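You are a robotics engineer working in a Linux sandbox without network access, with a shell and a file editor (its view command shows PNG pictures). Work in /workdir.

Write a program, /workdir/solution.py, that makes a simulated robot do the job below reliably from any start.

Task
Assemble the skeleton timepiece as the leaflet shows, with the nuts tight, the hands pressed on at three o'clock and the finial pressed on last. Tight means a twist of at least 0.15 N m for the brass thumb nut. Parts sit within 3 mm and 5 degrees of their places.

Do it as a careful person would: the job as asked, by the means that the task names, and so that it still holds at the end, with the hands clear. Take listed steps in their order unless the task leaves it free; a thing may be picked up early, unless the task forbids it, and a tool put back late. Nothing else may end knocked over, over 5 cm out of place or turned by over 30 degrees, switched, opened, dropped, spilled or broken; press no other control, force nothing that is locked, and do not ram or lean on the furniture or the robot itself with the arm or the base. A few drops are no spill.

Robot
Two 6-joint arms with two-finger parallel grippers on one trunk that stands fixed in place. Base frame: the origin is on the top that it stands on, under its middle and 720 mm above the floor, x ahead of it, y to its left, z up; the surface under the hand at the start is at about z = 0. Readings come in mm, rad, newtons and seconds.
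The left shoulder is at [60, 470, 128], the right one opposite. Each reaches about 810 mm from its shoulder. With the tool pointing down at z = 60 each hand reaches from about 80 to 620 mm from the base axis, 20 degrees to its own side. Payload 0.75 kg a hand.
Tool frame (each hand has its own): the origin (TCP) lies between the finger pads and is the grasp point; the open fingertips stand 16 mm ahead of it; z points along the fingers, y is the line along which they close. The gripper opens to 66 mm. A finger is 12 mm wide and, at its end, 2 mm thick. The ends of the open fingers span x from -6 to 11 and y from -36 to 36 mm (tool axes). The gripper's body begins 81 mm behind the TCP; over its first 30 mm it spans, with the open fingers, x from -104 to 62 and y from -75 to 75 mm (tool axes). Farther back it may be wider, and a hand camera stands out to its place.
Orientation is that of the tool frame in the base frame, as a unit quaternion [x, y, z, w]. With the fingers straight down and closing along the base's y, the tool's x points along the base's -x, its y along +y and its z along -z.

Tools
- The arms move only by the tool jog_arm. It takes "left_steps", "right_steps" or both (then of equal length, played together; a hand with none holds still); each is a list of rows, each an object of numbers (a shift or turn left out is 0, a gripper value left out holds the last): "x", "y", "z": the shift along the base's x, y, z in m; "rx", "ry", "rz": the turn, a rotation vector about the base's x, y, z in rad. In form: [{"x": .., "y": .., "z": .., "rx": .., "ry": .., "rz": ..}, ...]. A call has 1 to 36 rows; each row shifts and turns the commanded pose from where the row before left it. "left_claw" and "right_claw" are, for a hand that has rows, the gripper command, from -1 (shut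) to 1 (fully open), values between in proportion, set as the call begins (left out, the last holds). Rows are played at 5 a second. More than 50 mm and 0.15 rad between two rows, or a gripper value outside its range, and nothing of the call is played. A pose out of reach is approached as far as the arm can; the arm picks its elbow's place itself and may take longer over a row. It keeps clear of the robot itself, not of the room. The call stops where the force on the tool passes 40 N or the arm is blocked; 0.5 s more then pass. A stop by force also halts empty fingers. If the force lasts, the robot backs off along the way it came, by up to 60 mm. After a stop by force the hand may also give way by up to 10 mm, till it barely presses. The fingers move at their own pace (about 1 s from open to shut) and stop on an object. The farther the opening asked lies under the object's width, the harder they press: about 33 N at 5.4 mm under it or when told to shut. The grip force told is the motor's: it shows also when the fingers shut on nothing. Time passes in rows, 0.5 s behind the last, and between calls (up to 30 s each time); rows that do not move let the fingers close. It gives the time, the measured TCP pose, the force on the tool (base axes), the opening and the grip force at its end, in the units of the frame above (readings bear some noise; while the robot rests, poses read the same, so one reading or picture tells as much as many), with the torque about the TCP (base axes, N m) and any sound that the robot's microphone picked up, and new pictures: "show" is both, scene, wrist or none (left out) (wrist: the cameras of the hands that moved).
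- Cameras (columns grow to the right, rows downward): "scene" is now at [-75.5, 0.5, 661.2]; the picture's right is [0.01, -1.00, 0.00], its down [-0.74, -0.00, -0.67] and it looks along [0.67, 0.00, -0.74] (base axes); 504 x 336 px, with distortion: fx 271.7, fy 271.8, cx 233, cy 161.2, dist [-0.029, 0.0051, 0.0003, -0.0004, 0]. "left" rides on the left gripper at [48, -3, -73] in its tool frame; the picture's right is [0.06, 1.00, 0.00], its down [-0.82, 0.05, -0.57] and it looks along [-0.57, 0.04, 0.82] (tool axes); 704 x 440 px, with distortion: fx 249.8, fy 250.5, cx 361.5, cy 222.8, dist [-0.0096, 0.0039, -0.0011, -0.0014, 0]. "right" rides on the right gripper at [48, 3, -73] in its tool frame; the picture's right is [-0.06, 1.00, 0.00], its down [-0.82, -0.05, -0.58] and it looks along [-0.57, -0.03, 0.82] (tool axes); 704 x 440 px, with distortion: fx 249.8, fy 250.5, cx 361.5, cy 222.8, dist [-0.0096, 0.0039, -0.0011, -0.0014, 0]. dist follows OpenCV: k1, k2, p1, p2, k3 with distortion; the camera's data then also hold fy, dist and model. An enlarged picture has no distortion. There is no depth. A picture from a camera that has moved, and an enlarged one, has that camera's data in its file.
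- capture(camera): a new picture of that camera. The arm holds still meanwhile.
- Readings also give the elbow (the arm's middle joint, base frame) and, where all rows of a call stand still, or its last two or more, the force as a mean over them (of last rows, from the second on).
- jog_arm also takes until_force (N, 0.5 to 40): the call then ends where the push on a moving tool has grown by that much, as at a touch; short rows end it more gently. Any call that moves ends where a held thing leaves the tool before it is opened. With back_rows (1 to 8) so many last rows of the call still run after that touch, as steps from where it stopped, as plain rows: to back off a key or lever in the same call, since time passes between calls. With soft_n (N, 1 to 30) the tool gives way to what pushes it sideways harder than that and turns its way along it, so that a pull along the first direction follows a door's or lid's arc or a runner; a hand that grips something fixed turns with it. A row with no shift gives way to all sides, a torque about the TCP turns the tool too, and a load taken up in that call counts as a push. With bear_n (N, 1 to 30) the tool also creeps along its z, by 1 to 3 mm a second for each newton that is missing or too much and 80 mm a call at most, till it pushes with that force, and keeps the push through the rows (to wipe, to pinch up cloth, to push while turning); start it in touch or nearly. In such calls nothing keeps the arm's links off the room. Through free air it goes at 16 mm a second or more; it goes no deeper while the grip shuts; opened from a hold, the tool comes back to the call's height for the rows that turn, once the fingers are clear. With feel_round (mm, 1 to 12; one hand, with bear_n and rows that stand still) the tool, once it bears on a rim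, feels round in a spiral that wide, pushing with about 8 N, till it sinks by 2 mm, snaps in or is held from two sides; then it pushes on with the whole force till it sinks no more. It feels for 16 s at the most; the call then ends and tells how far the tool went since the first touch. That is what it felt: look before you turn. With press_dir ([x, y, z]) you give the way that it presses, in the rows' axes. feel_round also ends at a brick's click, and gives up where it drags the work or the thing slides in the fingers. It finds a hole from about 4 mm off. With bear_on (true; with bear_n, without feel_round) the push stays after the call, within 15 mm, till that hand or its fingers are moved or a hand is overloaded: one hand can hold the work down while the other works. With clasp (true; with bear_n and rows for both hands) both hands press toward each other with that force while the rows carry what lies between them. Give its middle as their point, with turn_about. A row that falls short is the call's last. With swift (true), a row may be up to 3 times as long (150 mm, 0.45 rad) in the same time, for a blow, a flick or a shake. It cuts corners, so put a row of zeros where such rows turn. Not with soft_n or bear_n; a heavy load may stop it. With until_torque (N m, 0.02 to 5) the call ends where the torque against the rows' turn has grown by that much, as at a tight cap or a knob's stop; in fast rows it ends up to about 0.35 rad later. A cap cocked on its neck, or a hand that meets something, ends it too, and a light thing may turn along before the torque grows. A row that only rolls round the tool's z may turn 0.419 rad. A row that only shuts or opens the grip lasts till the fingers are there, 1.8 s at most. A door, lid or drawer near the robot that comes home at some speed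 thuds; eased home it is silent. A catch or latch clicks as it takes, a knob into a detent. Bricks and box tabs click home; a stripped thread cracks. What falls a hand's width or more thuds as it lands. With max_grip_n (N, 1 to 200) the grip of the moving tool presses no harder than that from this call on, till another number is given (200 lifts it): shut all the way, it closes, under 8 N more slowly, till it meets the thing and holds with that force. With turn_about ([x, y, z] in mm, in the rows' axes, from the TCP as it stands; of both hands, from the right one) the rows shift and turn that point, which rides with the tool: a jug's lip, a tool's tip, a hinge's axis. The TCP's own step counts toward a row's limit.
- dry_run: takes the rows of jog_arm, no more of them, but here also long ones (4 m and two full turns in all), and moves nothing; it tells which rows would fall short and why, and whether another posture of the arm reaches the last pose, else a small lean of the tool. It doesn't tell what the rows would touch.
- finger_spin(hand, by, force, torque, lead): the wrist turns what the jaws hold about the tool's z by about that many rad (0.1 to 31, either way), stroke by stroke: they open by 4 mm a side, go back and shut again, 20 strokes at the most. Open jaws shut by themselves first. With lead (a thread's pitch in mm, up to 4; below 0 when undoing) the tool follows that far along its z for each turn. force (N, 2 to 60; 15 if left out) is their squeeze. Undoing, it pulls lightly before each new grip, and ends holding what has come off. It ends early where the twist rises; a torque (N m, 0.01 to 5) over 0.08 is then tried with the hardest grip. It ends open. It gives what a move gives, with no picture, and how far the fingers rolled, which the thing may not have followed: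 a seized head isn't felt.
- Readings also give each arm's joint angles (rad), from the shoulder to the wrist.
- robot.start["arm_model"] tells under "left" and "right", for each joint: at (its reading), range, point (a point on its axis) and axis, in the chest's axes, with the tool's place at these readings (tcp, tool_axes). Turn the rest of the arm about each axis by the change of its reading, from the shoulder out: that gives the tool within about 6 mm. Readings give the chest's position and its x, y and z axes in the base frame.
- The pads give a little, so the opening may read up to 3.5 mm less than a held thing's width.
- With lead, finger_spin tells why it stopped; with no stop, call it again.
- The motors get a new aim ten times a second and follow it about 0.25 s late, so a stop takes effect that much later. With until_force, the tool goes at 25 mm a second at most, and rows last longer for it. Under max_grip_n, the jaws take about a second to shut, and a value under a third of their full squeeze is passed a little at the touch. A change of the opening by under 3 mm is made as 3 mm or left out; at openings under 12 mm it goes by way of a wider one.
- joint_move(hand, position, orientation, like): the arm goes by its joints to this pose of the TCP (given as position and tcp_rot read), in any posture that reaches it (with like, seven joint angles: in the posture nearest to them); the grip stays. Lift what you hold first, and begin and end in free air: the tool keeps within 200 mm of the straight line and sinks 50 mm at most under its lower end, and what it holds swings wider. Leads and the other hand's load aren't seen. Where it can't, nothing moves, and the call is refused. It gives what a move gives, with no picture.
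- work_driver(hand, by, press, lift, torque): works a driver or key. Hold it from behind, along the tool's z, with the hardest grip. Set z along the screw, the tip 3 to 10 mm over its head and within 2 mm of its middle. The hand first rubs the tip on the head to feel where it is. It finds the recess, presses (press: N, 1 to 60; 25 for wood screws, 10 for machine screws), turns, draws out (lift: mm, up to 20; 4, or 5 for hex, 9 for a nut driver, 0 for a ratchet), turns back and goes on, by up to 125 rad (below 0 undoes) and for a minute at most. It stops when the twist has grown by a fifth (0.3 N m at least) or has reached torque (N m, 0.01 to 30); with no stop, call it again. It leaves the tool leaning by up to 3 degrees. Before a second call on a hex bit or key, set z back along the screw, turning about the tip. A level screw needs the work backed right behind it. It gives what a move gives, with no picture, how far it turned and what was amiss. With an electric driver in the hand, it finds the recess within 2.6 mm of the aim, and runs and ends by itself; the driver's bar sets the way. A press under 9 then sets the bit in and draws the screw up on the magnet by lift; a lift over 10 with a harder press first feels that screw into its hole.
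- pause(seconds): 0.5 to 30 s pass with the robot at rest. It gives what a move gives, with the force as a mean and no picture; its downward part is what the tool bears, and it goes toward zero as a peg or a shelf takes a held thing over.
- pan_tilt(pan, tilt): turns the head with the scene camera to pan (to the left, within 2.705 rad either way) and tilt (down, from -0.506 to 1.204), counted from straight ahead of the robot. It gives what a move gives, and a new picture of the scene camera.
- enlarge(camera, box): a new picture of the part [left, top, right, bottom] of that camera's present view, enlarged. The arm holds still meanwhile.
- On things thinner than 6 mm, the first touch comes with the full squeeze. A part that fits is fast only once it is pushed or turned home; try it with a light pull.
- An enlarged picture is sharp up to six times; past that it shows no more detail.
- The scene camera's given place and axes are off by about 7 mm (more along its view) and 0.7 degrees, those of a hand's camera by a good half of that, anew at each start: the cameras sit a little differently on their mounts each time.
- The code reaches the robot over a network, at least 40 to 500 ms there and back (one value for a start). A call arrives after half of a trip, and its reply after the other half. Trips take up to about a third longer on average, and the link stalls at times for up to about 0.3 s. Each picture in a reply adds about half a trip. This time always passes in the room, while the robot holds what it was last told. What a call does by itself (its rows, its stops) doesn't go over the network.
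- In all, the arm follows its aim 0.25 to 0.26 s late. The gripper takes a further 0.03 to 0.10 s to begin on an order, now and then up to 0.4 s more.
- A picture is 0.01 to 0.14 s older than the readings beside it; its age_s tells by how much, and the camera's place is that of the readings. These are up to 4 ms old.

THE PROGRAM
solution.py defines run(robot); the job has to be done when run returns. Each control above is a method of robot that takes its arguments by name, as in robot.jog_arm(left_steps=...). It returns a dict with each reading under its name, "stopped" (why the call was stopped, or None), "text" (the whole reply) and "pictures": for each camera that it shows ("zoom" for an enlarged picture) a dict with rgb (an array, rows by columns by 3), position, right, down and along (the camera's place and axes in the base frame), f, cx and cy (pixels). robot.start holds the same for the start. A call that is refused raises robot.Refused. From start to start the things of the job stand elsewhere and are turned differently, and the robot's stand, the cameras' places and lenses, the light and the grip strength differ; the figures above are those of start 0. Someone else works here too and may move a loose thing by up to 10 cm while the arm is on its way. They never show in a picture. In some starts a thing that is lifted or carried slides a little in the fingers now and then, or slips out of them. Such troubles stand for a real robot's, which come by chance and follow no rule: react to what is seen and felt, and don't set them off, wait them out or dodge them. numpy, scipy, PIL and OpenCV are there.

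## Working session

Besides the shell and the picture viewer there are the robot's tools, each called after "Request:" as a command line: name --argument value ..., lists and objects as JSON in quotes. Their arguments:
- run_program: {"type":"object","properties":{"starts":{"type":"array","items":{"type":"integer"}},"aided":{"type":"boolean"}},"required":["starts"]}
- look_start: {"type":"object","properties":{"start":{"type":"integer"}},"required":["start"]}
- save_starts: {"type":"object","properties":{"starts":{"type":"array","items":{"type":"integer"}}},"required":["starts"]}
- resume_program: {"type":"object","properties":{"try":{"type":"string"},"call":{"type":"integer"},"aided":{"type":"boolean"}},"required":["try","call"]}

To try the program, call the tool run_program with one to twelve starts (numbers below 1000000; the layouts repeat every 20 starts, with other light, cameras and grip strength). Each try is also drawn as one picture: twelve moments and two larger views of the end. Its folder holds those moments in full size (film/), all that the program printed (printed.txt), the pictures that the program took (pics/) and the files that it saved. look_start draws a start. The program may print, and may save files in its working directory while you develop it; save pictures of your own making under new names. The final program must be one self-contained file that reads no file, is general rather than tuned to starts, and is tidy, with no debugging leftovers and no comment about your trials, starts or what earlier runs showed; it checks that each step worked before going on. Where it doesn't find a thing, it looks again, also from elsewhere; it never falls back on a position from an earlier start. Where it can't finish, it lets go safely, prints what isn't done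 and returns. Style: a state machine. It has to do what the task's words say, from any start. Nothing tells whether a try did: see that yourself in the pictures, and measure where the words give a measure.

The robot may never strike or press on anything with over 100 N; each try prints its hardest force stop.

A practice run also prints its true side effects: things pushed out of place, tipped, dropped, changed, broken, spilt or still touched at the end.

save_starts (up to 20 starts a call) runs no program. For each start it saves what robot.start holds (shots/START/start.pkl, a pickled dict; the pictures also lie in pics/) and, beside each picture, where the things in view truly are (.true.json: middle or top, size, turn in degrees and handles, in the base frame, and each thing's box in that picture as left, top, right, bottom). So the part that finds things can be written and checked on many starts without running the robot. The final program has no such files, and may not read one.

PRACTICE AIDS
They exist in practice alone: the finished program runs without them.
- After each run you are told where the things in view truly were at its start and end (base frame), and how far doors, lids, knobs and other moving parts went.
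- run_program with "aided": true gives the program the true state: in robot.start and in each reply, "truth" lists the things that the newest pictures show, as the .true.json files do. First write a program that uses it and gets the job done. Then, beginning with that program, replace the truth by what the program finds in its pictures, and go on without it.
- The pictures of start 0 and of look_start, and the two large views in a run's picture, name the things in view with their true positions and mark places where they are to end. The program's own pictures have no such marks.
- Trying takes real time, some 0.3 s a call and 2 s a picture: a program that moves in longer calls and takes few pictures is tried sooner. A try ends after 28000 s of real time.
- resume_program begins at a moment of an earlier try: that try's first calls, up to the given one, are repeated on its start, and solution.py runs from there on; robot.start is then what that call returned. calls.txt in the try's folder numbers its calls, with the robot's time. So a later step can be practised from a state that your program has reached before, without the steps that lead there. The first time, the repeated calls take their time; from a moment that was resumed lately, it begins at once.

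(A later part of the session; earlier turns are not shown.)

```bash
cd /workdir; cat src/k_handle.py
```

```text
# ----------------------------------------------------------- handling a part

SEATED = 2.2


def surroundings(T, kind, margin):
    """Points round a part, for an enlarged picture to take in."""
    return (apply(T, kind.corners)[:, None] + margin * np.vstack([np.eye(3), -np.eye(3)])).reshape(-1, 3)


class Handling:
    """One arm carrying out one planned move of a part."""

    def __init__(self, scout, move):
        self.scout, self.scene = scout, scout.scene
        self.arm, self.part, self.kind, self.hold, self.goal = move.arm, move.part, move.part.kind, move.hold, move.goal
        self.part.T = self.part.T @ move.flip
        self.grip = self.planned_grip = move.grip
        self.final = move.final
        self.genuine = self.holding = self.on_post = self.engaged = self.tight = self.arm.snapped = False
        self.origin, self.plate, self.clearance = None, self.scene.plate, 0

    def aloft(self, T, height=CARRY_HEIGHT):
        """A pose of the tool, raised till neither it nor the part could meet anything."""
        lowest = min(apply(T @ inv(self.grip), self.kind.corners)[:, 2].min(), apply(T, TIP)[2])
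        return raised(T, max(height - lowest, 0))

    # Taking up

    def find_part(self, reach):
        """Finds the lying part anew, from where the hand is."""
        part = self.part
        picture = self.arm.picture(surroundings(part.T, self.kind, reach + 4))
        flat = abs(part.T[2, 2]) > 0.999
        screens = self.scene.screens(part.middle, 60, part)
        fit = refine(picture, self.kind, part.T, screens, reach, 0.01 if flat else 0.06, reach / 2, 0.7)
        fit = turn_pointed(picture, self.kind, fit, screens)
        trace('find', fit.support, fit.T[:3, 3], fit.T[:3, 3] - part.T[:3, 3], np.degrees(angle(fit.T[:3, 2], EZ))); mark((self.kind, fit.T))  #dev
        if fit.support < 0.45 * self.kind.plainness:
            return False
        part.T = turn_dial(picture, self.kind, fit.T)
        return True

    def backed(self, T, lift):
        """A pose of the tool, so many mm higher. From a tipped wheel it backs out along the fingers, to clear the disc."""
        return T @ pose(EZ * lift / min(T[2, 2], -0.45)) if self.kind.sprawling and abs(self.part.T[2, 2]) < 0.94 else raised(T, lift)

    def approach(self, grip=None):
        """Brings the open fingers over the part, finding it anew on the way; tells whether the grip still suits it."""
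        arm, part = self.arm, self.part
        self.grip = self.planned_grip if grip is None else grip
        tip = apply(part.T @ self.grip, TIP)[2]
        self.clearance = lift = apply(part.T, self.kind.corners)[:, 2].max() + 8 - tip
        self.scout.travel(arm, self.aloft(self.backed(part.T @ self.grip, lift)), self.hold.opening)
        for higher, reach in (max(80 - tip, 40) - lift, 14), (0, 4):
            arm.glide(raised(self.backed(part.T @ self.grip, lift), higher))
            pointing = part.T[:3, 0]
            if not self.find_part(reach):
                raise Mishap("it is not where it was")
            if self.kind.keyed and not self.on_post and angle(part.T[:3, 0], pointing) > rad(17):
                return False
        self.genuine = True
        return True

    def close_in(self):
        for lift, tolerance in (self.clearance - 3, 1.5), (2, 1.5), (0, 1.1):
            self.home_in(lift, tolerance)

    def home_in(self, lift, tolerance):
        """Steers the pads to so many mm above their place on the part."""
        arm, T = self.arm, self.backed(self.part.T @ self.grip, lift)
        high = 0
        for gain in (1, 0.7, 0.6, 0.6, 0):
            miss = apply(arm.tool(), PAD) - apply(T, PAD)
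            aside, high = np.hypot(*miss[:2]), (high + 1) * (miss[2] > 3)
            trace('  reach', lift, gain, miss, arm.load()) if gain < 0.65 else 0  #dev
            if aside < tolerance and abs(miss[2]) < max(tolerance, 1.1 + lift / 2):
                return
            if high and arm.load() > 10 or high > 2 and gain == 0 and lift < 3:
                raise Mishap("the fingers were stopped on their way down")
            if 0 < gain < 1 and aside < tolerance + 0.5 and abs(miss[2]) > 2:
                arm.sink(0.75 * miss[2], PAD)
            elif gain:
                arm.steer(T, PAD, 0.4 + lift / 6, gain)
        if aside > 5:
            raise Mishap("the fingers could not be brought round it")

    def shut(self, max_grip_n=200):
        arm = self.arm
        held = inv(arm.tool()) @ self.part.T
        arm.set_fingers(0, max_grip_n=max_grip_n)
        trace('shut', arm.opening, self.hold.width, (inv(self.part.T @ self.grip) @ arm.tool())[:3, 3], arm.force)  #dev
        if not self.hold.least < arm.opening < self.hold.width + 2.5:
            self.genuine = False
            raise Mishap("the fingers did not close on the part")
        self.grip = inv(pose(-EY * apply(held @ self.grip, PAD)[1]) @ held)
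        self.holding = True

    def lift(self):
        arm, self.origin = self.arm, (self.part.T, self.arm.tool())
        arm.follow(arm.line(arm.tool(), raised(arm.tool(), 30), 12) + arm.line(raised(arm.tool(), 30), self.aloft(arm.tool())))
        self.look_at_held()
        self.check_grip()

    def look_at_held(self):
        self.see_held(self.arm.picture(surroundings(self.arm.tool() @ inv(self.grip), self.kind, 10)))

    def see_held(self, picture, screens=()):
        """Finds how the part sits in the fingers. Unless it is plainly as it was, it is sought more widely."""
        tool = self.arm.tool()
        T, pad = tool @ inv(self.grip), apply(tool, PAD)
        axis, closing, away = T[:3, 2], tool[:3, 1], unit(pad - picture.eye)
        axes, rolls, fits = square_up(np.c_[cross(closing, axis), closing, axis]), self.kind in POINTED, []
        for spread in (1, 3):
            prior = stiffness([0.03, 0.05 * spread, 0.04 * spread ** rolls], [1.5 * spread, 1, 1.5 * spread], axes)
            steps = np.arange(-spread, spread + 1)
            guesses = [moved(T, np.r_[0.06 * i * closing + 0.09 * k * axis, 1.8 * j * away], pad)
                       for i, j, k in product(steps, steps, steps if rolls else [0]) if abs(i) + abs(j) + abs(k) <= 2 * spread]
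            fit = seek_edges(picture, self.kind.solids, guesses, apply(self.grip, PAD), prior, 2 * spread, screens, 2 * spread, T)
            fits.append((fit.support - 0.04 * spread, fit))
            if fit.support > 0.72 * self.kind.plainness:
                break
        fit = max(fits, key=lambda item: item[0])[1]
        change = inv(tool) @ fit.T @ inv(T) @ tool  #dev
        trace('held', fit.support, 'pad', apply(change, PAD) - PAD, 'turn', np.degrees(rotvec(change)), 'opening', self.arm.opening) if fit.support < 0.7 or np.abs(apply(change, PAD) - PAD).max() > 0.5 or np.abs(rotvec(change)).max() > 0.02 else 0; mark((self.kind, fit.T))  #dev
        if fit.support < 0.44 * self.kind.plainness or self.arm.opening < self.hold.least:
            raise Mishap("the part is not seen in the fingers")
        self.part.T = turn_dial(picture, self.kind, fit.T)
        self.grip = inv(self.part.T) @ tool

    def awkwardness(self, goal):
        """How much harder it is to put the part at a goal as it is held now than as it was meant to be held."""
        poses = goal @ np.array([self.grip, self.planned_grip])
        now, planned = pose_costs(self.arm, self.scene, poses, self.hold.width, 15, self.part)
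        return now - planned

    def check_grip(self):
        now, planned = self.grip, self.planned_grip
        turned = np.linalg.norm(rotvec(now @ inv(planned))) if self.kind.keyed else angle(now[2, :3], planned[2, :3])
        slid = turned > rad(8) or np.linalg.norm(apply(now, PAD) - apply(planned, PAD)) > 5
        trace('slid', np.degrees(angle(now[2, :3], planned[2, :3])), apply(now, PAD) - apply(planned, PAD), self.awkwardness(self.goal)) if slid else 0  #dev
        if slid and self.awkwardness(self.goal) > 20:
            raise Mishap("the part has slid too far in the fingers")

    # Putting on a post

    def over(self, step, gap):
        """The tool's pose that holds the part's mouth so far above the post's tip."""
        return pose(self.bias) @ self.goal @ pose(EZ * (step.travel + gap)) @ self.grip

    def see_plate(self, picture):
        before = self.plate.T
        if not self.plate.update(picture, [(self.kind.solids, self.part.T)]):
            raise Mishap("the plate is not where it was")
        self.goal = self.plate.T @ inv(before) @ self.goal

    def sight(self, step, span=50):
        """Sees plate and part in one picture, and notes where the part's mouth is from the post's tip."""
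        arm = self.arm
        self.part.T = arm.tool() @ inv(self.grip)
        posts = apply(self.plate.T, [step.tip, self.plate.tip])
        picture = arm.picture(np.vstack([posts[0] + ring(span, -25, 8), posts[1] + ring(20, 0, 8),
                                         apply(self.part.T, np.vstack([step.mouth + ring(30, 15, 8), self.kind.corners]))]))
        self.see_held(picture, [(self.plate.shape, self.plate.T)])
        self.see_plate(picture)
        self.measure(step)
        trace('offset', self.offset, 'tilt', np.degrees(rotvec(inv(self.goal) @ self.part.T)), arm.force)  #dev

    def measure(self, step):
        self.offset = apply(inv(self.plate.T), apply(self.part.T, step.mouth) - self.bias) - step.tip

    def astray(self, aside=np.zeros(3)):
        """How far the mouth is out of line with the post, or with a place beside it."""
        return np.hypot(*(self.offset - aside @ self.plate.T[:3, :3])[:2])

    def track(self, step):
        """Begins to follow the plate, from where the scene has it."""
        self.goal = self.scene.plate.T @ inv(self.plate.T) @ self.goal
        self.plate, self.bias = Tracker(self.arm, self.scene.assembly(), self.scene.plate.T, step.tip), np.zeros(3)

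    def align(self, step):
        arm = self.arm
        self.track(step)
        self.scout.travel(arm, self.aloft(self.over(step, 25)))
        arm.glide(self.over(step, 22))
        self.sight(step, 200)
        arm.glide(self.over(step, 7), 8)
        self.sight(step)

    def hover(self, step, mouths, aside):
        """Brings the mouth into line with the post, a little above it. A part that is on another post is not lifted."""
        lowest = -np.inf if self.engaged else 1.5
        for tolerance, gain in zip((0.5, 0.6, 0.7, 0.8, 1, 1.2, 1.5), (1, 0.7, 0.6, 0.6, 0.6, 0.6, 0.6)):
            if not lowest < self.offset[2] < 11:
                self.arm.sink(self.offset[2] - 6, PAD)
            elif self.astray(aside) > max(tolerance + 0.3 * self.engaged, np.linalg.norm(aside) / 3.5):
                self.arm.steer(pose(aside) @ self.over(step, np.clip(self.offset[2], lowest + 2.5, 8)), mouths, 2.5, gain)
            else:
                return
            self.sight(step)
        if self.astray(aside) > 5:
            raise Mishap("the part could not be brought into line")

    def tap(self, step, mouths, aside):
        self.check_grip()
        self.hover(step, mouths, aside)
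        self.arm.sink(self.offset[2] + max(9, step.bite + 5), PAD)
        self.sight(step)

    def back_off(self, step, trust):
        """Lifts the part off the post's tip. Where it was stopped tells how deep in the picture the tip truly is."""
        ray = apply(self.plate.T, step.tip) - self.arm.camera()[:3, 3]
        if abs(self.offset[2]) < 3.5:
            self.bias = self.bias + trust * self.offset[2] * ray / ray[2]
        trace('blocked; bias', self.bias)  #dev
        self.arm.sink(-17, PAD, True)
        self.sight(step)

    def engage(self, step, mouths):
        """Taps the part onto the tip of a post. One that goes on only a little way first feels how high the tip is."""
        if step.bite < 3:
            self.tap(step, mouths, 4.3 * self.arm.tool()[:3, 1] * [1, 1, 0])
            self.back_off(step, 1)
        for aside in np.vstack([np.zeros((3, 3)), ring(1.3, 0, 4)]):
            self.tap(step, mouths, aside)
            if self.offset[2] > -step.bite:
                trace('stir')  #dev
                self.arm.stir()
                self.sight(step)
            if self.offset[2] < -step.bite and self.astray() < 5.5:
                return
            self.back_off(step, 0.7 * (step.bite > 3))
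        raise Mishap("the part did not go on its post")

    def slide_down(self, step, gap):
        arm = self.arm
        arm.follow(arm.line(arm.tool(arm.due), self.over(step, gap), 6), touching=True)
        self.sight(step)

    def insert(self, step):
        """Gets the part onto its post. The bridge goes onto the tall pin first, and down it till it is just over the studs."""
        self.on_post = True
        self.engage(step, [apply(inv(self.grip), step.mouth)])
        if self.kind is BRIDGE:
            self.slide_down(BRIDGE_END, 6)
            if angle(self.part.T[:3, 2], EZ) > rad(6):
                raise Mishap("the bridge hangs on the tall pin")
        self.engaged = True

    def meet_studs(self):
        """Lines the bridge up with the studs, and works it over their tips."""
        arm = self.arm
        self.measure(BRIDGE_END)
        for radius in (0, 1, 1.5, 2, 1.5, 2.5):
            if self.offset[2] < -BRIDGE_END.bite:
                return
            if radius:
                arm.relax()
            self.hover(BRIDGE_END, apply(inv(self.grip), [BRIDGE_MIDDLE.mouth, BRIDGE_END.mouth]), np.zeros(3))
            arm.sink(max(self.offset[2], 0) + 9, PAD)
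            if radius:
                arm.wiggle(radius, radius / 110)
            self.sight(BRIDGE_END)

    def pass_thread(self, step):
        """Works the part over the step at the foot of a stud's thread."""
        for radius in (0, 1.5, 2.5, 3.5):
            if radius:
                self.arm.wiggle(radius)
                self.sight(step)
            else:
                self.slide_down(step, -19)
            if self.offset[2] < -13:
                return
        raise Mishap("the part hangs on its stud")

    def gap(self):
        """How far the held part, or the higher end of the bridge, is above its seat."""
        ends = np.outer([-1, 1], BRIDGE_END.mouth) * (self.kind is BRIDGE)
        return apply(inv(pose(self.bias) @ self.goal) @ self.part.T, ends)[:, 2].max()

    def seat(self, step):
        """Slides the part down to its seat. Where it hangs on the way, it is worked round till it drops."""
        if self.kind is BRIDGE:
            self.meet_studs()
        elif self.kind in (STEM, PILLAR) and self.offset[2] > -13:
            self.pass_thread(step)
        elif self.kind.keyed and self.gap() > 9:
            self.slide_down(step, 8 - step.travel)
            self.point(step)
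        self.slide_down(step, (1.5 if step.fixing == "PRESS" else 0.5) - step.travel)
        if self.astray() > 5.5:
            self.engaged = False
            raise Mishap("the part has gone down beside its post")
        self.point(step)
        for radius in (0, 1.5, 2.5, 3.5):
            if self.gap() < 3:
                break
            self.arm.sink(min(self.gap(), 3), PAD, True)
            if radius:
                self.arm.wiggle(radius, radius / 160 * (self.kind is BRIDGE))
            self.sight(step)

    def misturn(self, step):
        """How far the held part is turned on its post and, if it is to be pressed on, cocked; zero where that is slight."""
        pressed, keyed = step.fixing == "PRESS", self.kind.keyed and self.kind is not BRIDGE
        error = rotvec(self.arm.tool() @ inv(self.grip) @ inv(self.goal)) * [pressed, pressed, keyed]
        return error * (np.abs(error) > rad([4.5, 4.5, 1.2]))

    def point(self, step):
        """Turns the held part on its post till it is straight. A clock hand is looked at closely for that."""
        arm = self.arm
        for _ in range(4):
            if self.kind in (HOUR, MINUTE):
                self.grip = turn(-EZ * rotvec(inv(self.part.T) @ self.see_seated(step).T)[2]) @ self.grip
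            if arm.snapped or not self.misturn(step).any():
                return
            T = moved(arm.tool(arm.due), np.r_[-0.85 * self.misturn(step), 0, 0, 0], apply(self.goal, step.mouth))
            arm.follow([arm.joints(arm.reachable(T))] * 2, touching=True)
            self.sight(step)

    def bear_down(self, step, point):
        """Presses harder each time, till the part snaps home, the fingers slide or the arm can do no more.

        The finial cocks easily, so it is worked round under the load.
        """
        arm = self.arm
        top = apply(arm.tool(), point)[2]
        with suppress(Mishap):
            for _ in range(12):
                if arm.snapped or apply(arm.tool(), point)[2] < top - 6 or arm.load() > 22:
                    return
                arm.push(5 if arm.load() < 2 else 3, point)
                trace('  push', _, 'sunk', top - apply(arm.tool(), point)[2], 'load', arm.load(), arm.force, _tr(_NAMES[self.kind.name]))  #dev
                if self.kind is FINIAL and arm.load() > 6 and not arm.snapped:
                    arm.stir(0.6, 0)
                    trace('  stirred', 'sunk', top - apply(arm.tool(), point)[2], 'load', arm.load(), arm.force, _tr(_NAMES[self.kind.name]))  #dev
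                if self.holding and not arm.snapped and (self.misturn(step).any() or apply(arm.tool(), point)[2] < top - 4):
                    self.sight(step)
                    self.point(step)

    def press(self, step):
        self.seat(step)
        self.bear_down(step, apply(inv(self.grip), step.mouth))

    def tamp(self, step):
        """Presses on top of the free part with the fingertips, which straddle the pin if that stands out."""
        arm = self.arm
        self.withdraw()
        leans = rad([0, 10, 20, 30])
        grips = np.array([pose(EZ * (self.kind.height + 3), tool_axes(0, lean)) @ pose(-TIP - EX * min(20 * lean, 4)) for lean in leans])
        grips = (SPINS[:, None] @ grips).reshape(-1, 4, 4)
        costs = pose_costs(arm, self.scene, self.goal @ grips, self.hold.opening, 40, self.part) + 20 * np.tile(leans, len(SPINS))
        costs += 4 * np.linalg.norm(grips[:, :3, 0] - self.planned_grip[:3, 0], axis=1)
        self.approach(grips[costs.argmin()])
        self.close_in()
        corner = apply(inv(self.grip), EZ * (self.kind.height + 3))
        arm.set_fingers(0 if self.kind is FINIAL else 4.8)
        arm.sink(apply(inv(self.part.T) @ arm.tool(), corner)[2] - self.kind.height + 1, corner)
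        trace('tamp', np.degrees(angle(self.grip[:3, 2], -EZ)), apply(inv(self.part.T) @ arm.tool(), corner), _tr(_NAMES[self.kind.name]))  #dev
        self.bear_down(step, corner)
        arm.relax()
        arm.sink(-8, corner)
        arm.set_fingers(self.hold.opening)

    def let_go(self):
        arm = self.arm
        with suppress(Mishap):
            arm.relax()
        arm.set_fingers(min(OPEN, self.hold.width + 8), max_grip_n=200)
        self.holding = False
        arm.glide(self.backed(arm.tool(), 25), 12)

    def see_seated(self, step):
        """Finds how high the part sits on its post and which way it points; gives its fit."""
        picture = self.arm.picture(surroundings(self.goal, self.kind, 25))
        self.part.T = self.part.T if self.holding else self.goal
        self.see_plate(picture)
        post, keyed = apply(self.plate.T, step.tip), self.kind in POINTED
        guesses = [moved(self.goal, np.r_[EZ * yaw, EZ * height], post)
                   for height in np.arange(-2, 21 if self.kind is BRIDGE else 15, 2) for yaw in np.arange(-3 * keyed, 3 * keyed + 1) * 0.09]
        prior, screens = stiffness([0.02, 0.02, 0.1], [1, 1, 3]), [(self.plate.shape, self.plate.T)]
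        fit = seek_edges(picture, self.kind.solids, guesses, self.kind.centre, prior, 1.5, screens, 4)
        if keyed:
            guesses = [fit.T @ turn(EZ * yaw) for yaw in np.arange(-4, 5) * 0.035]
            fit = max((fit_edges([picture], self.kind.solids, T, self.kind.centre, prior, (3, 2, 2), screens) for T in guesses),
                      key=lambda fit: fit.support)
            fit = turn_pointed(picture, self.kind, fit, screens)
        fit.T = turn_dial(picture, self.kind, fit.T)
        trace('check', fit.support, (inv(self.goal) @ fit.T)[:3, 3], np.degrees(rotvec(inv(self.goal) @ fit.T)), _tr(_NAMES.get(self.kind.name, self.kind.name), self.goal[:3, 3])); mark((self.kind, fit.T))  #dev
        return fit

    def inspect(self, step, near):
        """How far the free part is above its seat, and how far it points aside.

        It is seen from where the hand is, if that is near, else from the side.
        """
        looks = []
        for bearing in [None] * (near and self.kind is not BRIDGE) + [0, 0.7 * self.arm.sign]:
            if bearing is not None:
                self.withdraw()
                self.scout.view(self.arm, apply(self.goal, self.kind.centre), 215, bearing, rad(30), rad(20))
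            fit = self.see_seated(step)
            error, support = inv(self.goal) @ fit.T, fit.support / self.kind.plainness
            gap, askew = error[2, 3], abs(rotvec(error)[2]) * self.kind.keyed
            doubtful = gap > SEATED or askew > rad(4)
            looks.append((support - 0.15 * doubtful, fit.T, gap, askew))
            if support > 0.5 and (not doubtful or bearing is not None):
                break
        merit, self.part.T, gap, askew = max(looks, key=lambda look: look[0])
        if merit < 0.33:
            self.on_post = False
            raise Mishap("the part is not seen on its post")
        return gap, askew

    def take_again(self, step):
        """Takes hold of the part on its post. One that points aside may need another grip."""
        self.withdraw()
        if self.kind in POINTED:
            move = Planner(self.arm, self.scene, self.part, self.part.T).to_seat(step)
            if move.cost < NEVER:
                self.hold, self.planned_grip = move.hold, move.grip
        self.approach()
        self.close_in()
        self.shut()
        self.sight(step)

    def plate_has_strayed(self):
        posts = [[*post, STUD_TOP] for post in STUDS]
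        return np.linalg.norm(apply(self.plate.T, posts) - apply(self.scene.plate.T, posts), axis=1).max() > 6

    # Putting on the bench

    def lay_down(self):
        arm = self.arm
        self.scout.travel(arm, self.aloft(self.goal @ self.grip))
        arm.glide(raised(self.goal @ self.grip, 25))
        with suppress(Mishap):
            self.look_at_held()
        arm.steer(raised(self.goal @ self.grip, 8), PAD)
        with suppress(Mishap):
            arm.steer(raised(self.goal @ self.grip, -2), PAD)
        self.part.T = self.goal
        self.let_go()

    def put_back(self):
        """Sets the part down where it was taken: as it lay or, if it has slid too far for that, with the hand as it was."""
        self.withdraw()
        if self.arm.opening < self.hold.least:
            raise Mishap("the part has left the fingers")
        self.on_post = False
        with suppress(Mishap):
            self.look_at_held()
        self.goal, tool = self.origin
        if self.awkwardness(self.goal) > 20:
            ground, lowest = (apply(T, self.kind.corners)[:, 2].min() for T in (self.goal, tool @ inv(self.grip)))
            self.goal = raised(tool @ inv(self.grip), max(ground - lowest, 0))
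        self.lay_down()

    def withdraw(self):
        """Lifts the hand straight up, clear of everything."""
        arm = self.arm
        for height in (CARRY_HEIGHT, CARRY_HEIGHT - 15, CARRY_HEIGHT - 30):
            T = self.aloft(arm.tool(), height) if self.holding else raised(arm.tool(), max(height - apply(arm.tool(), TIP)[2], 0))
            if arm.leeway(T) > 0:
                break
        arm.glide(T)
```

```bash
cd /workdir; cat src/f_arm.py
```

```text
# -------------------------------------------------------------------- arms

class Mishap(Exception):
    """A step went wrong in a way that can be tried again."""


JOINTS = [0, 1, 3, 4, 5, 6]
JERKS = np.array([1.5, 3, 5, 1, 1, 1.5]) / 1000
STIFFNESS = np.array([43, 265, 227, 10.4, 37, 10.4])
OPEN = 66
TIP = np.array([2.5, 0, 16])
PAD = TIP - 4 * EZ
HULL = np.array([TIP] + [(x, y, -81) for x in (-104, 62) for y in (-75, 0, 75)] + [(0, 0, -140), (0, 0, -200)])
HULL_ROOM = np.array([20] + [0] * 6 + [40, 40])


def tool_axes(bearing, lean):
    """The fingers point down, leaning out along a bearing; the camera is on the side behind that bearing."""
    return rot(EZ * bearing) @ rot(EY * (np.pi - lean))


def finger_section(back, opening, side):
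    """The four corners of a finger, so far back from its tip (tool frame)."""
    near, far = 7.4 + 0.2 * back + 0.9 * max(back - 52, 0), -2.4 - 0.35 * back
    inner, outer = opening / 2 + 0.1 * back, opening / 2 + 1.6 + 0.46 * back
    return np.array([[x, side * y, TIP[2] - back] for x in (near, far) for y in (inner, outer)])


def finger_edges(opening):
    lines = []
    for side in (-1, 1):
        tip, back = finger_section(0, opening, side), finger_section(30, opening, side)
        for A, B, n in (tip[1], back[1], 16), (tip[2], back[2], 14), (tip[0], tip[2], 10):
            lines.append((A + 0.06 * (B - A), A + 0.94 * (B - A), n))
    return [Lines(lines)]


class Arm:
    """One arm: its kinematics, its joints' friction, its gripper and its camera.

    Joint angles are those that the motors read; poses are true ones, as far as `errors`
    (six joint offsets, a small turn of the camera and a small shift of the hand) is known.
    """

    def __init__(self, robot, side):
        self.robot, self.side = robot, side
        start, model = robot.start, robot.start["arm_model"][side]
        points = np.array(model["point"])[JOINTS]
        upper = points[2] - points[1]
        self.shoulder = points[1] + start["chest position"]
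        self.links = np.linalg.norm([upper, points[4] - points[2], model["tcp"] - points[4]], axis=1)
        self.sign = np.sign(model["axis"][0][2])
        self.knee = np.arctan2(cross(model["axis"][1], EZ) @ upper, upper[2]) - model["at"][1]
        self.range = np.array(model["range"])[JOINTS]
        self.range[2, 0], self.range[3], self.range[4, 0] = self.knee + 0.25, (-1.9, 1.9), 0.2
        self.errors, self.snapped = np.zeros(12), False
        self.note(start)
        self.lose_aim()
        self.friction = np.array([6, 12.3, 9, 2, 2.5, 4.5]) / 1000
        self.told_mount = inv(self.forward(self.q)) @ self.told_camera(start["pictures"][side])
        self.mount = self.told_mount
        self.wide = Picture(start["pictures"][side], self.camera())
        self.mat = np.array([85.0, 120.0, 150.0])

    # Kinematics

    def forward(self, q):
        waist = rot(EZ * self.sign * q[0])
        upper, fore = waist @ rot(EY * (q[1] + self.knee)), waist @ rot(EY * (q[1] + q[2]))
        hand = fore @ rot(EZ * self.sign * q[3]) @ rot(EY * q[4]) @ rot(EZ * self.sign * q[5])
        return pose(self.shoulder + np.c_[upper[:, 2], fore[:, 2], hand[:, 2]] @ self.links, hand)

    def inverse(self, T):
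        """Joint angles for a pose or an array of poses; out of reach, the arm is stretched."""
        R, (a, b, c) = T[..., :3, :3], self.links
        x, y, z = np.moveaxis(T[..., :3, 3] - c * R[..., 2] - self.shoulder, -1, 0)
        waist = np.arctan2(y, x)
        bend = np.arccos(np.clip((x * x + y * y + z * z - a * a - b * b) / (2 * a * b), -1, 1))
        upper = np.arctan2(np.hypot(x, y), z) - np.arctan2(b * np.sin(bend), a + b * np.cos(bend))
        M = Rotation.from_euler("ZY", np.stack([waist, upper + bend], -1)).inv().as_matrix() @ R
        return np.stack([self.sign * waist, upper - self.knee, bend + self.knee,
                         self.sign * np.arctan2(M[..., 1, 2], M[..., 0, 2]), np.arccos(np.clip(M[..., 2, 2], -1, 1)),
                         self.sign * np.arctan2(M[..., 2, 1], -M[..., 2, 0])], -1)

    def joints(self, T):
        return self.inverse(T @ pose(-self.errors[9:])) - self.errors[:6]

    def leeway(self, T):
        """How far the joints are from their limits at a pose (negative: out of reach)."""
        q = self.joints(T)
        return np.minimum(q - self.range[:, 0], self.range[:, 1] - q).min(-1)

    def crowding(self, T):
        """By how many mm the hand comes too near the robot's trunk or the arm's own base, at a pose or an array of poses."""
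        X = placed(T, HULL)
        trunk, foot = np.hypot(X[..., 0], X[..., 1]) - HULL_ROOM, np.linalg.norm(X - self.shoulder * [1, 1, 0], axis=-1)
        wrist = np.linalg.norm(X[..., -2, :] - self.shoulder, axis=-1)
        return np.maximum(np.maximum(95 - trunk, 160 - foot).max(-1), np.maximum(190 - wrist, 0))

    def reachable(self, T):
        """The pose itself or, if that is out of reach, the nearest one with the hand leaning about its fingertips."""
        if self.leeway(T) > 0:
            return T
        tip = apply(T, TIP)
        across = unit(cross(EZ, tip - self.shoulder))
        poses = np.array([moved(T, np.r_[across * lean, 0, 0, 0], tip) for lean in sorted(np.arange(-0.7, 0.7, 0.02), key=abs)])
        able = self.leeway(poses) > 0
        if not able.any():
            raise Mishap("the way is out of reach")
        return poses[able.argmax()]

    def tool(self, q=None):
        return self.forward((self.q if q is None else q) + self.errors[:6]) @ pose(self.errors[9:])

    def camera(self, errors=None):
        errors = self.errors if errors is None else errors
        return self.forward(self.q + errors[:6]) @ moved(self.mount, errors[6:], TIP)

    def bearing(self, point):
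        return heading(point - self.shoulder)

    # Moving

    def ask(self, control, **arguments):
        try:
            reply = getattr(self.robot, control)(**arguments)
        except self.robot.Refused as refusal:
            raise Mishap(f"{control} was refused: {refusal}") from refusal
        self.snapped |= "snap" in (reply.get("heard") or "")
        return reply

    def note(self, reply):
        side = self.side
        self.q = self.inverse(pose(reply[side + "_position"], Rotation.from_quat(reply[side + "_tcp_rot"]).as_matrix()))
        self.opening = reply[side + "_grip_width"]
        self.force, self.torque = np.array(reply[side + "_wrist_force"]), np.array(reply[side + "_torque"])
        self.stopped, self.text = reply["stopped"], reply["text"]

    def command(self, aims, opening=None, **options):
        """Sends the motors' aim through these joint angles."""
        rows, before = [], self.forward(self.aim)
        for aim in aims:
            after = self.forward(aim)
            step = np.r_[(after[:3, 3] - before[:3, 3]) / 1000, rotvec(after[:3, :3] @ before[:3, :3].T)]
            n = int(max(np.linalg.norm(step[:3]) / 0.049, np.linalg.norm(step[3:]) / 0.149) / (3 if options.get("swift") else 1)) + 1
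            rows += [dict(zip(("x", "y", "z", "rx", "ry", "rz"), map(float, step / n)))] * n
            before = after
        if opening is not None:
            options[self.side + "_claw"] = float(np.clip(2 * opening / OPEN - 1, -1, 1))
        self.aim = aims[-1]
        for first in range(0, len(rows), 36):
            self.note(self.ask("jog_arm", **{self.side + "_steps": rows[first:first + 36]}, **options))
            if self.stopped or "out of reach" in self.text:
                self.lose_aim()
                raise Mishap(self.stopped or "the arm fell short of its way")

    def lose_aim(self):
        """After the robot has moved its aim by itself, takes it to be where the arm is."""
        self.aim, self.due, self.sure, self.way = self.q.copy(), self.q.copy(), False, np.zeros(6)

    def fix_aim(self):
        """In free air, sets the motors' aim to a known pose."""
        T = self.forward(self.aim)
        self.note(self.ask("joint_move", hand=self.side, position=T[:3, 3].tolist(), like=np.insert(self.aim, 2, 0).tolist(),
                           orientation=Rotation.from_matrix(T[:3, :3]).as_quat().tolist()))
        self.due, self.sure, self.way = self.q.copy(), True, np.zeros(6)

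    def play(self, q):
        """How far each joint trails its aim; the shoulder's friction grows with its load."""
        wrist = self.forward(q) @ pose(-self.links[2] * EZ)
        return self.friction * [1, 0.42 + np.hypot(*(wrist[:3, 3] - self.shoulder)[:2]) / 900, 1, 1, 1, 1]

    def follow(self, path, opening=None, touching=False, **options):
        """Moves the joints through a path. A joint that turns back is first led across its friction.

        A joint that stays still is relieved of its strain, so that it doesn't creep.
        The path begins where the joints are or, when `touching` something, where they would be without it.
        """
        aims, aim, q = [], self.aim, self.due if touching else self.q
        moving = np.abs(path - q).max(0) > 1e-9
        for goal in path:
            step = goal - q
            step[(np.abs(step) < 0.0007) & (step * self.way <= 0)] = 0
            way = moving * np.where(step == 0, self.way, np.sign(step))
            aim, q, self.way = aim + step + (way - self.way) * self.play(goal), q + step, way
            aims.append(aim)
        self.due = q
        self.command(aims, opening, **options)

    def line(self, start, end, pace=45):
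        """Joint angles along a straight move, `pace` mm or less to a row."""
        shift, twist = end[:3, 3] - start[:3, 3], rotvec(end[:3, :3] @ start[:3, :3].T)
        n = int(max(np.linalg.norm(shift) / pace, np.linalg.norm(twist) / 0.13)) + 1
        poses = [pose(start[:3, 3] + s * shift, rot(s * twist) @ start[:3, :3]) for s in np.arange(1, n + 1) / n]
        return [self.joints(self.reachable(T)) for T in poses]

    def arc(self, start, end):
        """Joint angles along an even move of all joints."""
        coarse = np.array([self.forward(q) for q in np.linspace(start, end, 9)])
        length = np.linalg.norm(np.diff(coarse[:, :3, 3], axis=0), axis=1).max() * 8
        twist = max(np.linalg.norm(rotvec(B[:3, :3] @ A[:3, :3].T)) for A, B in zip(coarse, coarse[1:])) * 8
        return list(np.linspace(start, end, int(max(length / 46, twist / 0.14)) + 2)[1:])

    def travel(self, T, opening=None):
        """Swings the arm to a pose, never lower on the way than a straight line would be."""
        if np.abs(self.aim - self.q).max() > 0.06:
            trace('!! aim lost', self.aim - self.q)  #dev
            self.lose_aim()
        if not self.sure:
            self.fix_aim()
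        path = self.arc(self.q, self.joints(self.reachable(T)))
        poses = np.array([self.tool(q) for q in path])
        poses[:, 2, 3] = np.maximum(poses[:, 2, 3], np.linspace(self.tool()[2, 3], T[2, 3], len(path) + 1)[1:])
        self.follow([high if leeway > 0 else q for q, high, leeway in zip(path, self.joints(poses), self.leeway(poses))], opening)

    def glide(self, T, pace=45, opening=None):
        self.follow(self.line(self.tool(), T, pace), opening)

    def steer(self, T, points, slack=1.0, gain=1.0):
        """A short move that brings some points of the tool to where pose T has them, in height within the slack.

        The big joints move in jerks, so they are left still where the others can make up for them.
        """
        def error(q):
            tool = self.tool(q)
            miss = (apply(tool, points) - apply(T, points)) / [0.2, 0.2, slack]
            return np.r_[miss.ravel(), rotvec(tool @ inv(T)) / [0.005, 0.005, 0.012]]

        T = self.reachable(T)
        goal = self.joints(T)
        J = np.stack([error(goal + 1e-4 * e) / 1e-4 for e in np.eye(6)], 1)
        risk, plans = ((J * JERKS) ** 2).sum(0), []
        for still in product((False, True), repeat=6):
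            still, miss = np.array(still), self.q - goal
            miss[~still] = np.linalg.lstsq(J[:, ~still], -J[:, still] @ miss[still], rcond=None)[0]
            plans.append(((error(goal + miss) ** 2).sum() + risk[~still].sum(), goal + miss))
        self.inch(self.q, self.q + gain * (min(plans, key=lambda plan: plan[0])[1] - self.q))

    def sink(self, depth, point, touching=False):
        """Lowers a point of the tool by the shoulder alone, which keeps it closely in line."""
        start, shoulder = self.due if touching else self.q, np.eye(6)[1]
        rate = (apply(self.tool(start), point) - apply(self.tool(start + 1e-4 * shoulder), point))[2] / 1e-4
        self.inch(start, start + shoulder * depth / rate, touching)

    def inch(self, start, end, touching=False):
        rows = int(np.linalg.norm((self.tool(start) - self.tool(end))[:3, 3]) / 5) + 2
        self.follow(list(np.linspace(start, end, rows)[1:]) + [end], touching=touching)

    def stir(self, size=1.0, harder=0.005):
        """Circles the fingertips in a widening spiral, pressing down a little harder."""
        s = np.linspace(0, 1, 19)[1:]
        radius, phase = size * (0.35 + 0.65 * s), 6 * np.pi * s
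        shifts = np.c_[0 * s, harder * s, 0 * s, 0.022 * radius * np.sin(phase), 0.014 * radius * np.cos(phase), 0 * s]
        rest = shifts[-1] * np.eye(6)[1]
        self.due = self.due + rest
        self.command(list(self.aim + shifts) + [self.aim + rest])

    def wiggle(self, radius, sway=0.0):
        """Works the whole hand twice round a small level circle, swaying it to and fro about the upright."""
        phases, T = np.linspace(0, 4 * np.pi, 17), self.tool(self.due)
        twists = [[0, 0, sway * np.sin(1.5 * a), radius * np.cos(a), radius * np.sin(a), 0] for a in phases] + [[0] * 6] * 2
        self.follow([self.joints(moved(T, np.array(twist, float), apply(T, PAD))) for twist in twists], touching=True)

    def push(self, force, point):
        """Strains the joints so that a point of the tool presses straight down harder by so many newtons.

        It eases off at the end, so that nothing gives way between two calls, when no sound is told.
        """
        rates = np.array([apply(self.tool(self.q + 1e-4 * e) - self.tool(), point)[2] for e in np.eye(6)]) / 1e-4
        strain = -rates / 1000 / STIFFNESS
        self.due = self.due + force * strain
        self.command([self.aim + (force + extra) * strain for extra in (0, 3, 3, 3, 3, 3, 0)])

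    def load(self):
        """How hard the tool bears down. The elbow's friction shows as a force that is mostly level, and is taken out."""
        return self.force[2] - 0.3 * self.force[:2] @ unit((self.tool()[:3, 3] - self.shoulder)[:2])

    def relax(self):
        """Takes the strain out of the joints, so that the hand stays put when it lets go."""
        self.follow([self.q, self.q], touching=True)

    def set_fingers(self, opening, **options):
        self.command([self.aim], opening, **options)

    def gauge_friction(self):
        """Rocks all joints to and fro, and takes their friction from how far they trail."""
        here, lags = self.aim, []
        for way in (1, -1, 1, -1):
            self.command([here - way * 0.035] * 2 + [here - way * 0.02, here - way * 0.01, here, here])
            lags.append(way * (here - self.q))
        found = np.clip(np.mean(lags, axis=0) * self.friction / self.play(here), 0.001, 0.025)
        self.friction = self.friction + [0.75, 0.3, 0.35, 0.5, 0.3, 0.6] * (found - self.friction)
        self.way = -np.ones(6)
        trace('friction', self.friction * 1000)  #dev

    # Seeing

    @staticmethod
    def told_camera(data):
        return pose(data["position"], square_up(np.c_[data["right"], data["down"], data["along"]]))

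    def picture(self, X=None, masked=True):
        """A new picture: the whole view, or an enlargement that takes in the points X."""
        if X is None:
            data = self.ask("capture", camera=self.side)["pictures"][self.side]
        else:
            data = self.ask("enlarge", camera=self.side, box=self.box(X))["pictures"]["zoom"]
        self.q = self.inverse(self.told_camera(data) @ inv(self.told_mount))
        picture = Picture(data, self.camera())
        if masked:
            self.mask_fingers(picture)
        if X is None:
            mat = mat_colour(picture)
            self.mat = self.mat if mat is None else mat
        return picture

    def box(self, X):
        self.wide.camera, size = self.camera(), self.wide.size
        uv = np.clip(self.wide.project(X), 0, size)
        span = np.ceil(size * np.clip((np.ptp(uv, axis=0) / size).max(), 1 / 6, 1)).astype(int)
        corner = np.clip((uv.min(0) + uv.max(0) - span) / 2, 0, size - span).astype(int)
        return [int(v) for v in np.r_[corner, corner + span]]

    def mask_fingers(self, picture):
        for side in (-1, 1):
            for backs in (-0.6, 50), (50, 72):
                sections = np.vstack([finger_section(back, self.opening - 0.8, side) for back in backs])
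                sections += [[0.7, 0, 0], [0.7, 1.2 * side, 0], [-0.7, 0, 0], [-0.7, 1.2 * side, 0]] * 2
                picture.block(apply(self.tool(), sections))

    def find_mount(self):
        """Finds where the camera truly sits, from the fingertips' outline at two openings."""
        views = []
        for opening in (24, OPEN):
            self.set_fingers(opening)
            span = TIP + [[x, y, 0] for x in (-28, 22) for y in (-self.opening / 2 - 22, self.opening / 2 + 22)]
            views.append((self.picture(apply(self.tool(), span), masked=False), self.opening))
        tool, prior = self.tool(), stiffness(0.001, 8)
        toward = unit(apply(tool, TIP) - self.camera()[:3, 3])
        guesses = [pose(toward * depth) @ tool for depth in np.arange(-12, 12.1, 1.5)]
        fits = [seek_edges(picture, finger_edges(opening), guesses, TIP, prior, 12) for picture, opening in views]
        if min(fit.support for fit in fits) < 0.5:
            raise Mishap("the fingertips were not made out")
        weights = [fit.information[3:, 3:] for fit in fits]
        tip = np.linalg.solve(sum(weights), sum(w @ fit.pivot for w, fit in zip(weights, fits)))
        self.mount = pose(TIP - apply(inv(tool), tip)) @ self.mount

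    def viewpoint(self, point, distance, bearing, lean, slant):
        """The tool's pose from which the camera sees a point at a slant to the fingers."""
        R = tool_axes(bearing, lean)
        return pose(point - R @ (self.mount[:3, 3] + distance * rot(-slant * EY) @ EZ), R)
```

```bash
cd /workdir; cat src/l_fasten.py src/z_job.py
```

```text
# ------------------------------------------------------- screwing, pressing

THREAD_PITCH, FREE_TURNS = 1.0, 5.8
RESISTING, TIGHT = 0.12, 0.2


def plan_strokes(arms, scene, part, seat):
    """The move with the longest strokes on a nut, and the spins of one stroke (clockwise)."""
    best = (-NEVER,)
    for arm, pitch in product(arms, rad([0, 10, 20, 30, 40])):
        hold = Hold(NUT, NUT.bands[0], pitch, 9)
        poses = seat @ SPINS @ hold.T
        able = (pose_costs(arm, scene, poses, hold.opening, 40, part) < 12) & (arm.leeway(poses) > 0.17)
        able &= np.abs(arm.joints(poses)[:, 5]) < 2.6
        for first in np.flatnonzero(able):
            spins = (first - np.arange(len(SPINS))) % len(SPINS)
            spins = spins[:able[spins].argmin()]
            best = max(best, (len(spins) - 9 * pitch, arm, hold, SPINS[spins]), key=lambda plan: plan[0])
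    if best[0] < 0:
        raise Mishap("found no way to turn it")
    _, arm, hold, spins = best
    trace('strokes', arm.side, np.degrees(hold.pitch), len(spins))  #dev
    return Move(0, arm, part, hold, np.eye(4), spins[0] @ hold.T, seat), spins


class Screwing(Handling):
    """Runs a nut that stands on its stud down, stroke by stroke, and tightens it."""

    def __init__(self, scout, part, step):
        seat = scout.scene.plate.T @ step.seat
        part.T = raised(seat, np.clip(part.T[2, 3] - seat[2, 3], 0, 7))
        move, self.spins = plan_strokes(scout.arms, scout.scene, part, seat)
        super().__init__(scout, move)
        self.on_post = self.engaged = True
        self.friction, self.turns, self.wrings, self.heights, self.idle = 0.1, 0, 0, [], [0.03] * 2
        self.track(step)

    def twist(self):
        """The torque in the wrist's last joint, with its friction (N m, clockwise)."""
        return -self.arm.torque @ self.arm.tool()[:3, 2]

    def stroke(self, spins, height):
        """Joint angles along a stroke, with the nut's foot at this height."""
        path = self.arm.joints(pose([*self.part.T[:2, 3], height], self.goal[:3, :3]) @ spins @ self.hold.T)
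        return list(path[(len(path) - 1) % 2::2] if self.hold.pitch == 0 else path)

    def take_hold(self, spin, max_grip_n, tolerance):
        self.grip = spin @ self.hold.T
        self.home_in(0, tolerance)
        self.shut(max_grip_n)

    def run_down(self, turns):
        """A brisk stroke with a light grip, of so many turns at most."""
        spins = self.spins[:int(turns * len(SPINS)) + 1]
        self.take_hold(spins[0], 8, 2)
        self.turns += (len(spins) - 1) / len(SPINS)
        self.arm.follow(self.stroke(spins, self.part.T[2, 3] - 2), touching=True, swift=True)
        trace('stroke', self.heights[-1] - self.goal[2, 3], 'turns', self.turns, 'twist', self.twist(), self.arm.opening, _tr('brass thumb nut', self.goal[:3, 3]))  #dev

    def wring(self):
        """A stroke in steps with a firm grip, in small ones where the nut resists; tells whether it withstands enough.

        What the twist reads while the nut runs freely does not count.
        The fingers hold best on the knurl's flats, so each such stroke begins at another spin.
        """
        arm, first, wary = self.arm, (0, 2, 1, 3)[self.wrings % 4], self.wrings > 0
        self.take_hold(self.spins[first], 26, 1.1)
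        self.wrings += 1
        room, twists = 2 * np.pi * (len(self.spins) - 1 - first) / len(SPINS), [0, 0]
        while room > 0.1 and sum(twist > RESISTING for twist in twists) < 9:
            step = 0.02 if max(twists[-2:]) > RESISTING else 0.03 if wary and len(twists) < 5 else 0.19
            T = moved(arm.tool(arm.due), np.r_[-EZ * step, 0, 0, 0], self.part.middle)
            arm.follow([arm.joints(T)] * 2, touching=True)
            room -= step
            twists.append((self.twist() - self.friction) / np.cos(self.hold.pitch))
            trace('  wring', twists[-1], 'step', step, arm.force, arm.opening, _tr('brass thumb nut', self.goal[:3, 3]))  #dev
            if arm.opening < self.hold.least + 1.5:
                break
            if twists[-1] < RESISTING:
                self.idle.append(twists[-1])
            if min(twists[-3:]) > RESISTING and np.mean(twists[-3:]) > TIGHT + np.clip(np.median(self.idle), 0, 0.04):
                return True
        return False

    def turn_back(self):
        """Opens the fingers and takes them back to where a stroke begins; that shows the wrist's friction, too."""
        arm = self.arm
        with suppress(Mishap):
            arm.set_fingers(self.hold.opening)
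        self.holding = False
        back = self.stroke(self.spins, max(self.part.T[2, 3] - 0.5, self.goal[2, 3] - 2))[::-1]
        back = back[np.abs(np.array(back)[:, 5] - arm.q[5]).argmin():]
        arm.follow(back, swift=True)
        if len(back) > 2:
            self.friction += 0.3 * (np.clip(-self.twist(), 0.05, 0.2) - self.friction)

    def tighten(self):
        """The turns so far are counted, and checked against how far the nut has sunk."""
        self.approach()
        self.close_in()
        for _ in range(14 * len(SPINS) // len(self.spins)):
            if not self.find_part(4):
                raise Mishap("the nut is not seen on its stud")
            self.heights.append(self.part.T[2, 3])
            left = FREE_TURNS - min(self.turns, (max(self.heights[:2]) - self.heights[-1]) / THREAD_PITCH + 1)
            with suppress(Mishap):
                if left > 0.2 and not self.wrings:
                    self.run_down(left)
                elif self.wring():
                    self.tight = True
                    return
            self.turn_back()
        raise Mishap("it did not get tight")
# --------------------------------------------------------------------- job

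MAX_MISHAPS, MAX_SEARCHES, MAX_RELAYS, MAX_REGRIPS = 8, 5, 8, 4


class State(Enum):
    CALIBRATE = auto()
    SURVEY = auto()
    CHOOSE = auto()
    LOCATE = auto()
    SEARCH = auto()
    PICK = auto()
    RELAY = auto()
    PUT_BACK = auto()
    LEAVE = auto()
    ALIGN = auto()
    INSERT = auto()
    SEAT = auto()
    SCREW = auto()
    PRESS = auto()
    TAMP = auto()
    CHECK = auto()
    REGRIP = auto()
    RECOVER = auto()
    FINISH = auto()
    DONE = auto()


class Job:
    """The state machine. The method of each state does its work and gives the next state."""

    def __init__(self, robot):
        self.scout = Scout(robot)
        self.scene = self.scout.scene
        self.done = self.mishaps = self.searches = self.relays = self.regrips = 0
        self.handling, self.plate_in_doubt, self.faults = None, False, []

    def run(self, state=State.CALIBRATE):
        while state is not State.DONE:
            try:
                state = getattr(self, state.name.lower())()
            except (Mishap, ArithmeticError, ValueError, cv2.error) as mishap:
                trace('!!', _tb.format_exc()[-700:]) if not isinstance(mishap, Mishap) else 0  #dev
                print(f"step {self.done + 1}, {state.name.lower()}: {mishap}")
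                if self.done >= FRAGILE: return  #dev
                self.mishaps += 1
                self.plate_in_doubt |= state in (State.ALIGN, State.INSERT, State.SEAT, State.SCREW, State.PRESS, State.TAMP, State.CHECK)
                if self.mishaps > MAX_MISHAPS + 3:
                    state = State.FINISH
                elif state not in (State.CALIBRATE, State.SURVEY):
                    state = State.RECOVER

    @property
    def step(self):
        return LEAFLET[self.done]

    def calibrate(self):
        for arm in self.scout.arms:
            self.scout.rest(arm)
        for arm in self.scout.arms:
            self.scout.calibrate(arm)
        return State.SURVEY

    def survey(self):
        self.scout.survey()
        trace('missing', [kind.name for kind in self.scout.missing(KINDS + [BRIDGE])], len(self.scene.parts))  #dev
        return State.CHOOSE

    def choose(self):
        if self.done == STOP: return State.DONE  #dev
        if self.done == len(LEAFLET) or self.mishaps > MAX_MISHAPS or self.relays > MAX_RELAYS:
            return State.FINISH
        if self.plate_in_doubt:
            return State.LOCATE
        if self.handling:
            return State.CHECK
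        parts = [part for part in self.scene.parts if part.kind is self.step.kind and not part.mounted]
        if not parts:
            return State.SEARCH
        move = cheapest(plan_move(self.scout.arms, self.scene, part, self.step, self.relays) for part in parts)
        if move.cost >= NEVER:
            self.scout.lose(move.part, move.part.middle, False)
            raise Mishap("found no way to take it")
        trace('==', self.step.kind.name, move.arm.side, 'final' if move.final else 'relay', 'cost', move.cost, 'pitch', round(np.degrees(move.hold.pitch)), 'h', apply(move.hold.T, PAD)[2], 'from', move.part.middle, round(np.degrees(angle(move.part.T[:3, 2], EZ))), 'to', move.goal[:3, 3], round(np.degrees(angle(move.goal[:3, 2], EZ))))  #dev
        self.handling = Handling(self.scout, move)
        return State.PICK

    def locate(self):
        self.scout.locate_plate()
        self.plate_in_doubt = False
        return State.CHOOSE

    def search(self):
        if self.searches > MAX_SEARCHES:
            return State.FINISH
        if not self.scout.search(self.step.kind, self.searches):
            self.searches += 1
        return State.CHOOSE

    def pick(self):
        handling = self.handling
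        self.scene.tried_grips.append(handling.part.T @ handling.grip)
        if not handling.approach():
            return State.LEAVE
        handling.close_in()
        handling.shut()
        handling.lift()
        return State.ALIGN if handling.final else State.RELAY

    def relay(self):
        self.handling.lay_down()
        return State.LEAVE

    def put_back(self):
        self.handling.put_back()
        return State.LEAVE

    def leave(self):
        """Leaves a part on the bench. If it was laid down other than upright, it may have rolled, and is sought anew."""
        handling, part = self.handling, self.handling.part
        handling.withdraw()
        if handling.origin and part.T[2, 2] < 0.99:
            self.scout.lose(part, part.middle, True)
        self.handling, self.relays = None, self.relays + 1
        return State.CHOOSE

    def align(self):
        self.handling.align(self.step)
        return State.INSERT

    def insert(self):
        self.handling.insert(self.step)
        return State[self.step.fixing]

    def seat(self):
        self.handling.seat(self.step)
        return State.CHECK

    def screw(self):
        if self.handling.holding:
            self.handling.let_go()
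        self.handling.withdraw()
        if not isinstance(self.handling, Screwing):
            self.handling = Screwing(self.scout, self.handling.part, self.step)
        self.handling.tighten()
        return State.CHECK

    def press(self):
        self.handling.press(self.step)
        return State.CHECK

    def tamp(self):
        self.handling.tamp(self.step)
        return State.CHECK

    def check(self):
        """Lets go and looks. A part that is not as it should be is worked on again, unless it is fast."""
        handling, near, name = self.handling, self.handling.holding, self.step.kind.name
        if near:
            handling.let_go()
        else:
            handling.track(self.step)
        gap, askew = handling.inspect(self.step, near)
        handling.engaged = True
        fixed = {"SEAT": True, "SCREW": handling.tight, "PRESS": handling.arm.snapped}[self.step.fixing]
        if self.step.fixing != "SEAT" and fixed:
            self.faults += [f"the {name} is fast, but sits badly"] * bool(askew > rad(8) or gap > 3.5)
        elif gap > SEATED or askew > rad(3) or not fixed:
            self.regrips += 1
            if self.regrips <= MAX_REGRIPS:
                tampable = self.step.fixing == "PRESS" and gap < 5 and askew < rad(2.5)
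                return State.TAMP if tampable and self.regrips % 2 else State.REGRIP
            if gap > 3:
                return State.FINISH
            self.faults.append(f"the {name} may be loose or point aside")
        handling.part.T, handling.part.mounted = self.scene.plate.T @ inv(handling.plate.T) @ handling.goal, True
        self.plate_in_doubt = handling.plate_has_strayed()
        self.done += 1
        self.mishaps = self.searches = self.relays = self.regrips = 0
        self.handling, self.scene.tried_grips = None, []
        handling.withdraw()
        return State.CHOOSE

    def regrip(self):
        """Takes hold again of a part that sits badly on its post."""
        if self.step.kind is not NUT:
            self.handling.take_again(self.step)
        return State[self.step.fixing]

    def recover(self):
        """Frees the hand. A part that may be on its post stays there, one that is merely held is put back, any other is sought anew."""
        handling = self.handling
        if handling:
            arm = handling.arm
            place = apply(arm.tool(), TIP) if handling.holding else handling.part.middle
            handling.holding &= arm.opening > handling.hold.least
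            if handling.holding and not handling.engaged:
                return State.PUT_BACK
            if handling.holding:
                handling.let_go()
            else:
                arm.set_fingers(handling.hold.opening)
                arm.glide(handling.backed(arm.tool(), 25))
            handling.withdraw()
            if not handling.on_post:
                self.scout.lose(handling.part, place, handling.genuine)
                self.handling = None
        return State.CHOOSE

    def finish(self):
        for arm in self.scout.arms:
            with suppress(Mishap):
                arm.set_fingers(OPEN)
                arm.glide(raised(arm.tool(), max(CARRY_HEIGHT - apply(arm.tool(), TIP)[2], 0)))
            with suppress(Mishap):
                self.scout.rest(arm)
        if self.faults or self.done < len(LEAFLET):
            print("not done:", ", ".join(self.faults + [step.kind.name for step in LEAFLET[self.done:]]))
        return State.DONE


def run(robot):
    Job(robot).run()
```

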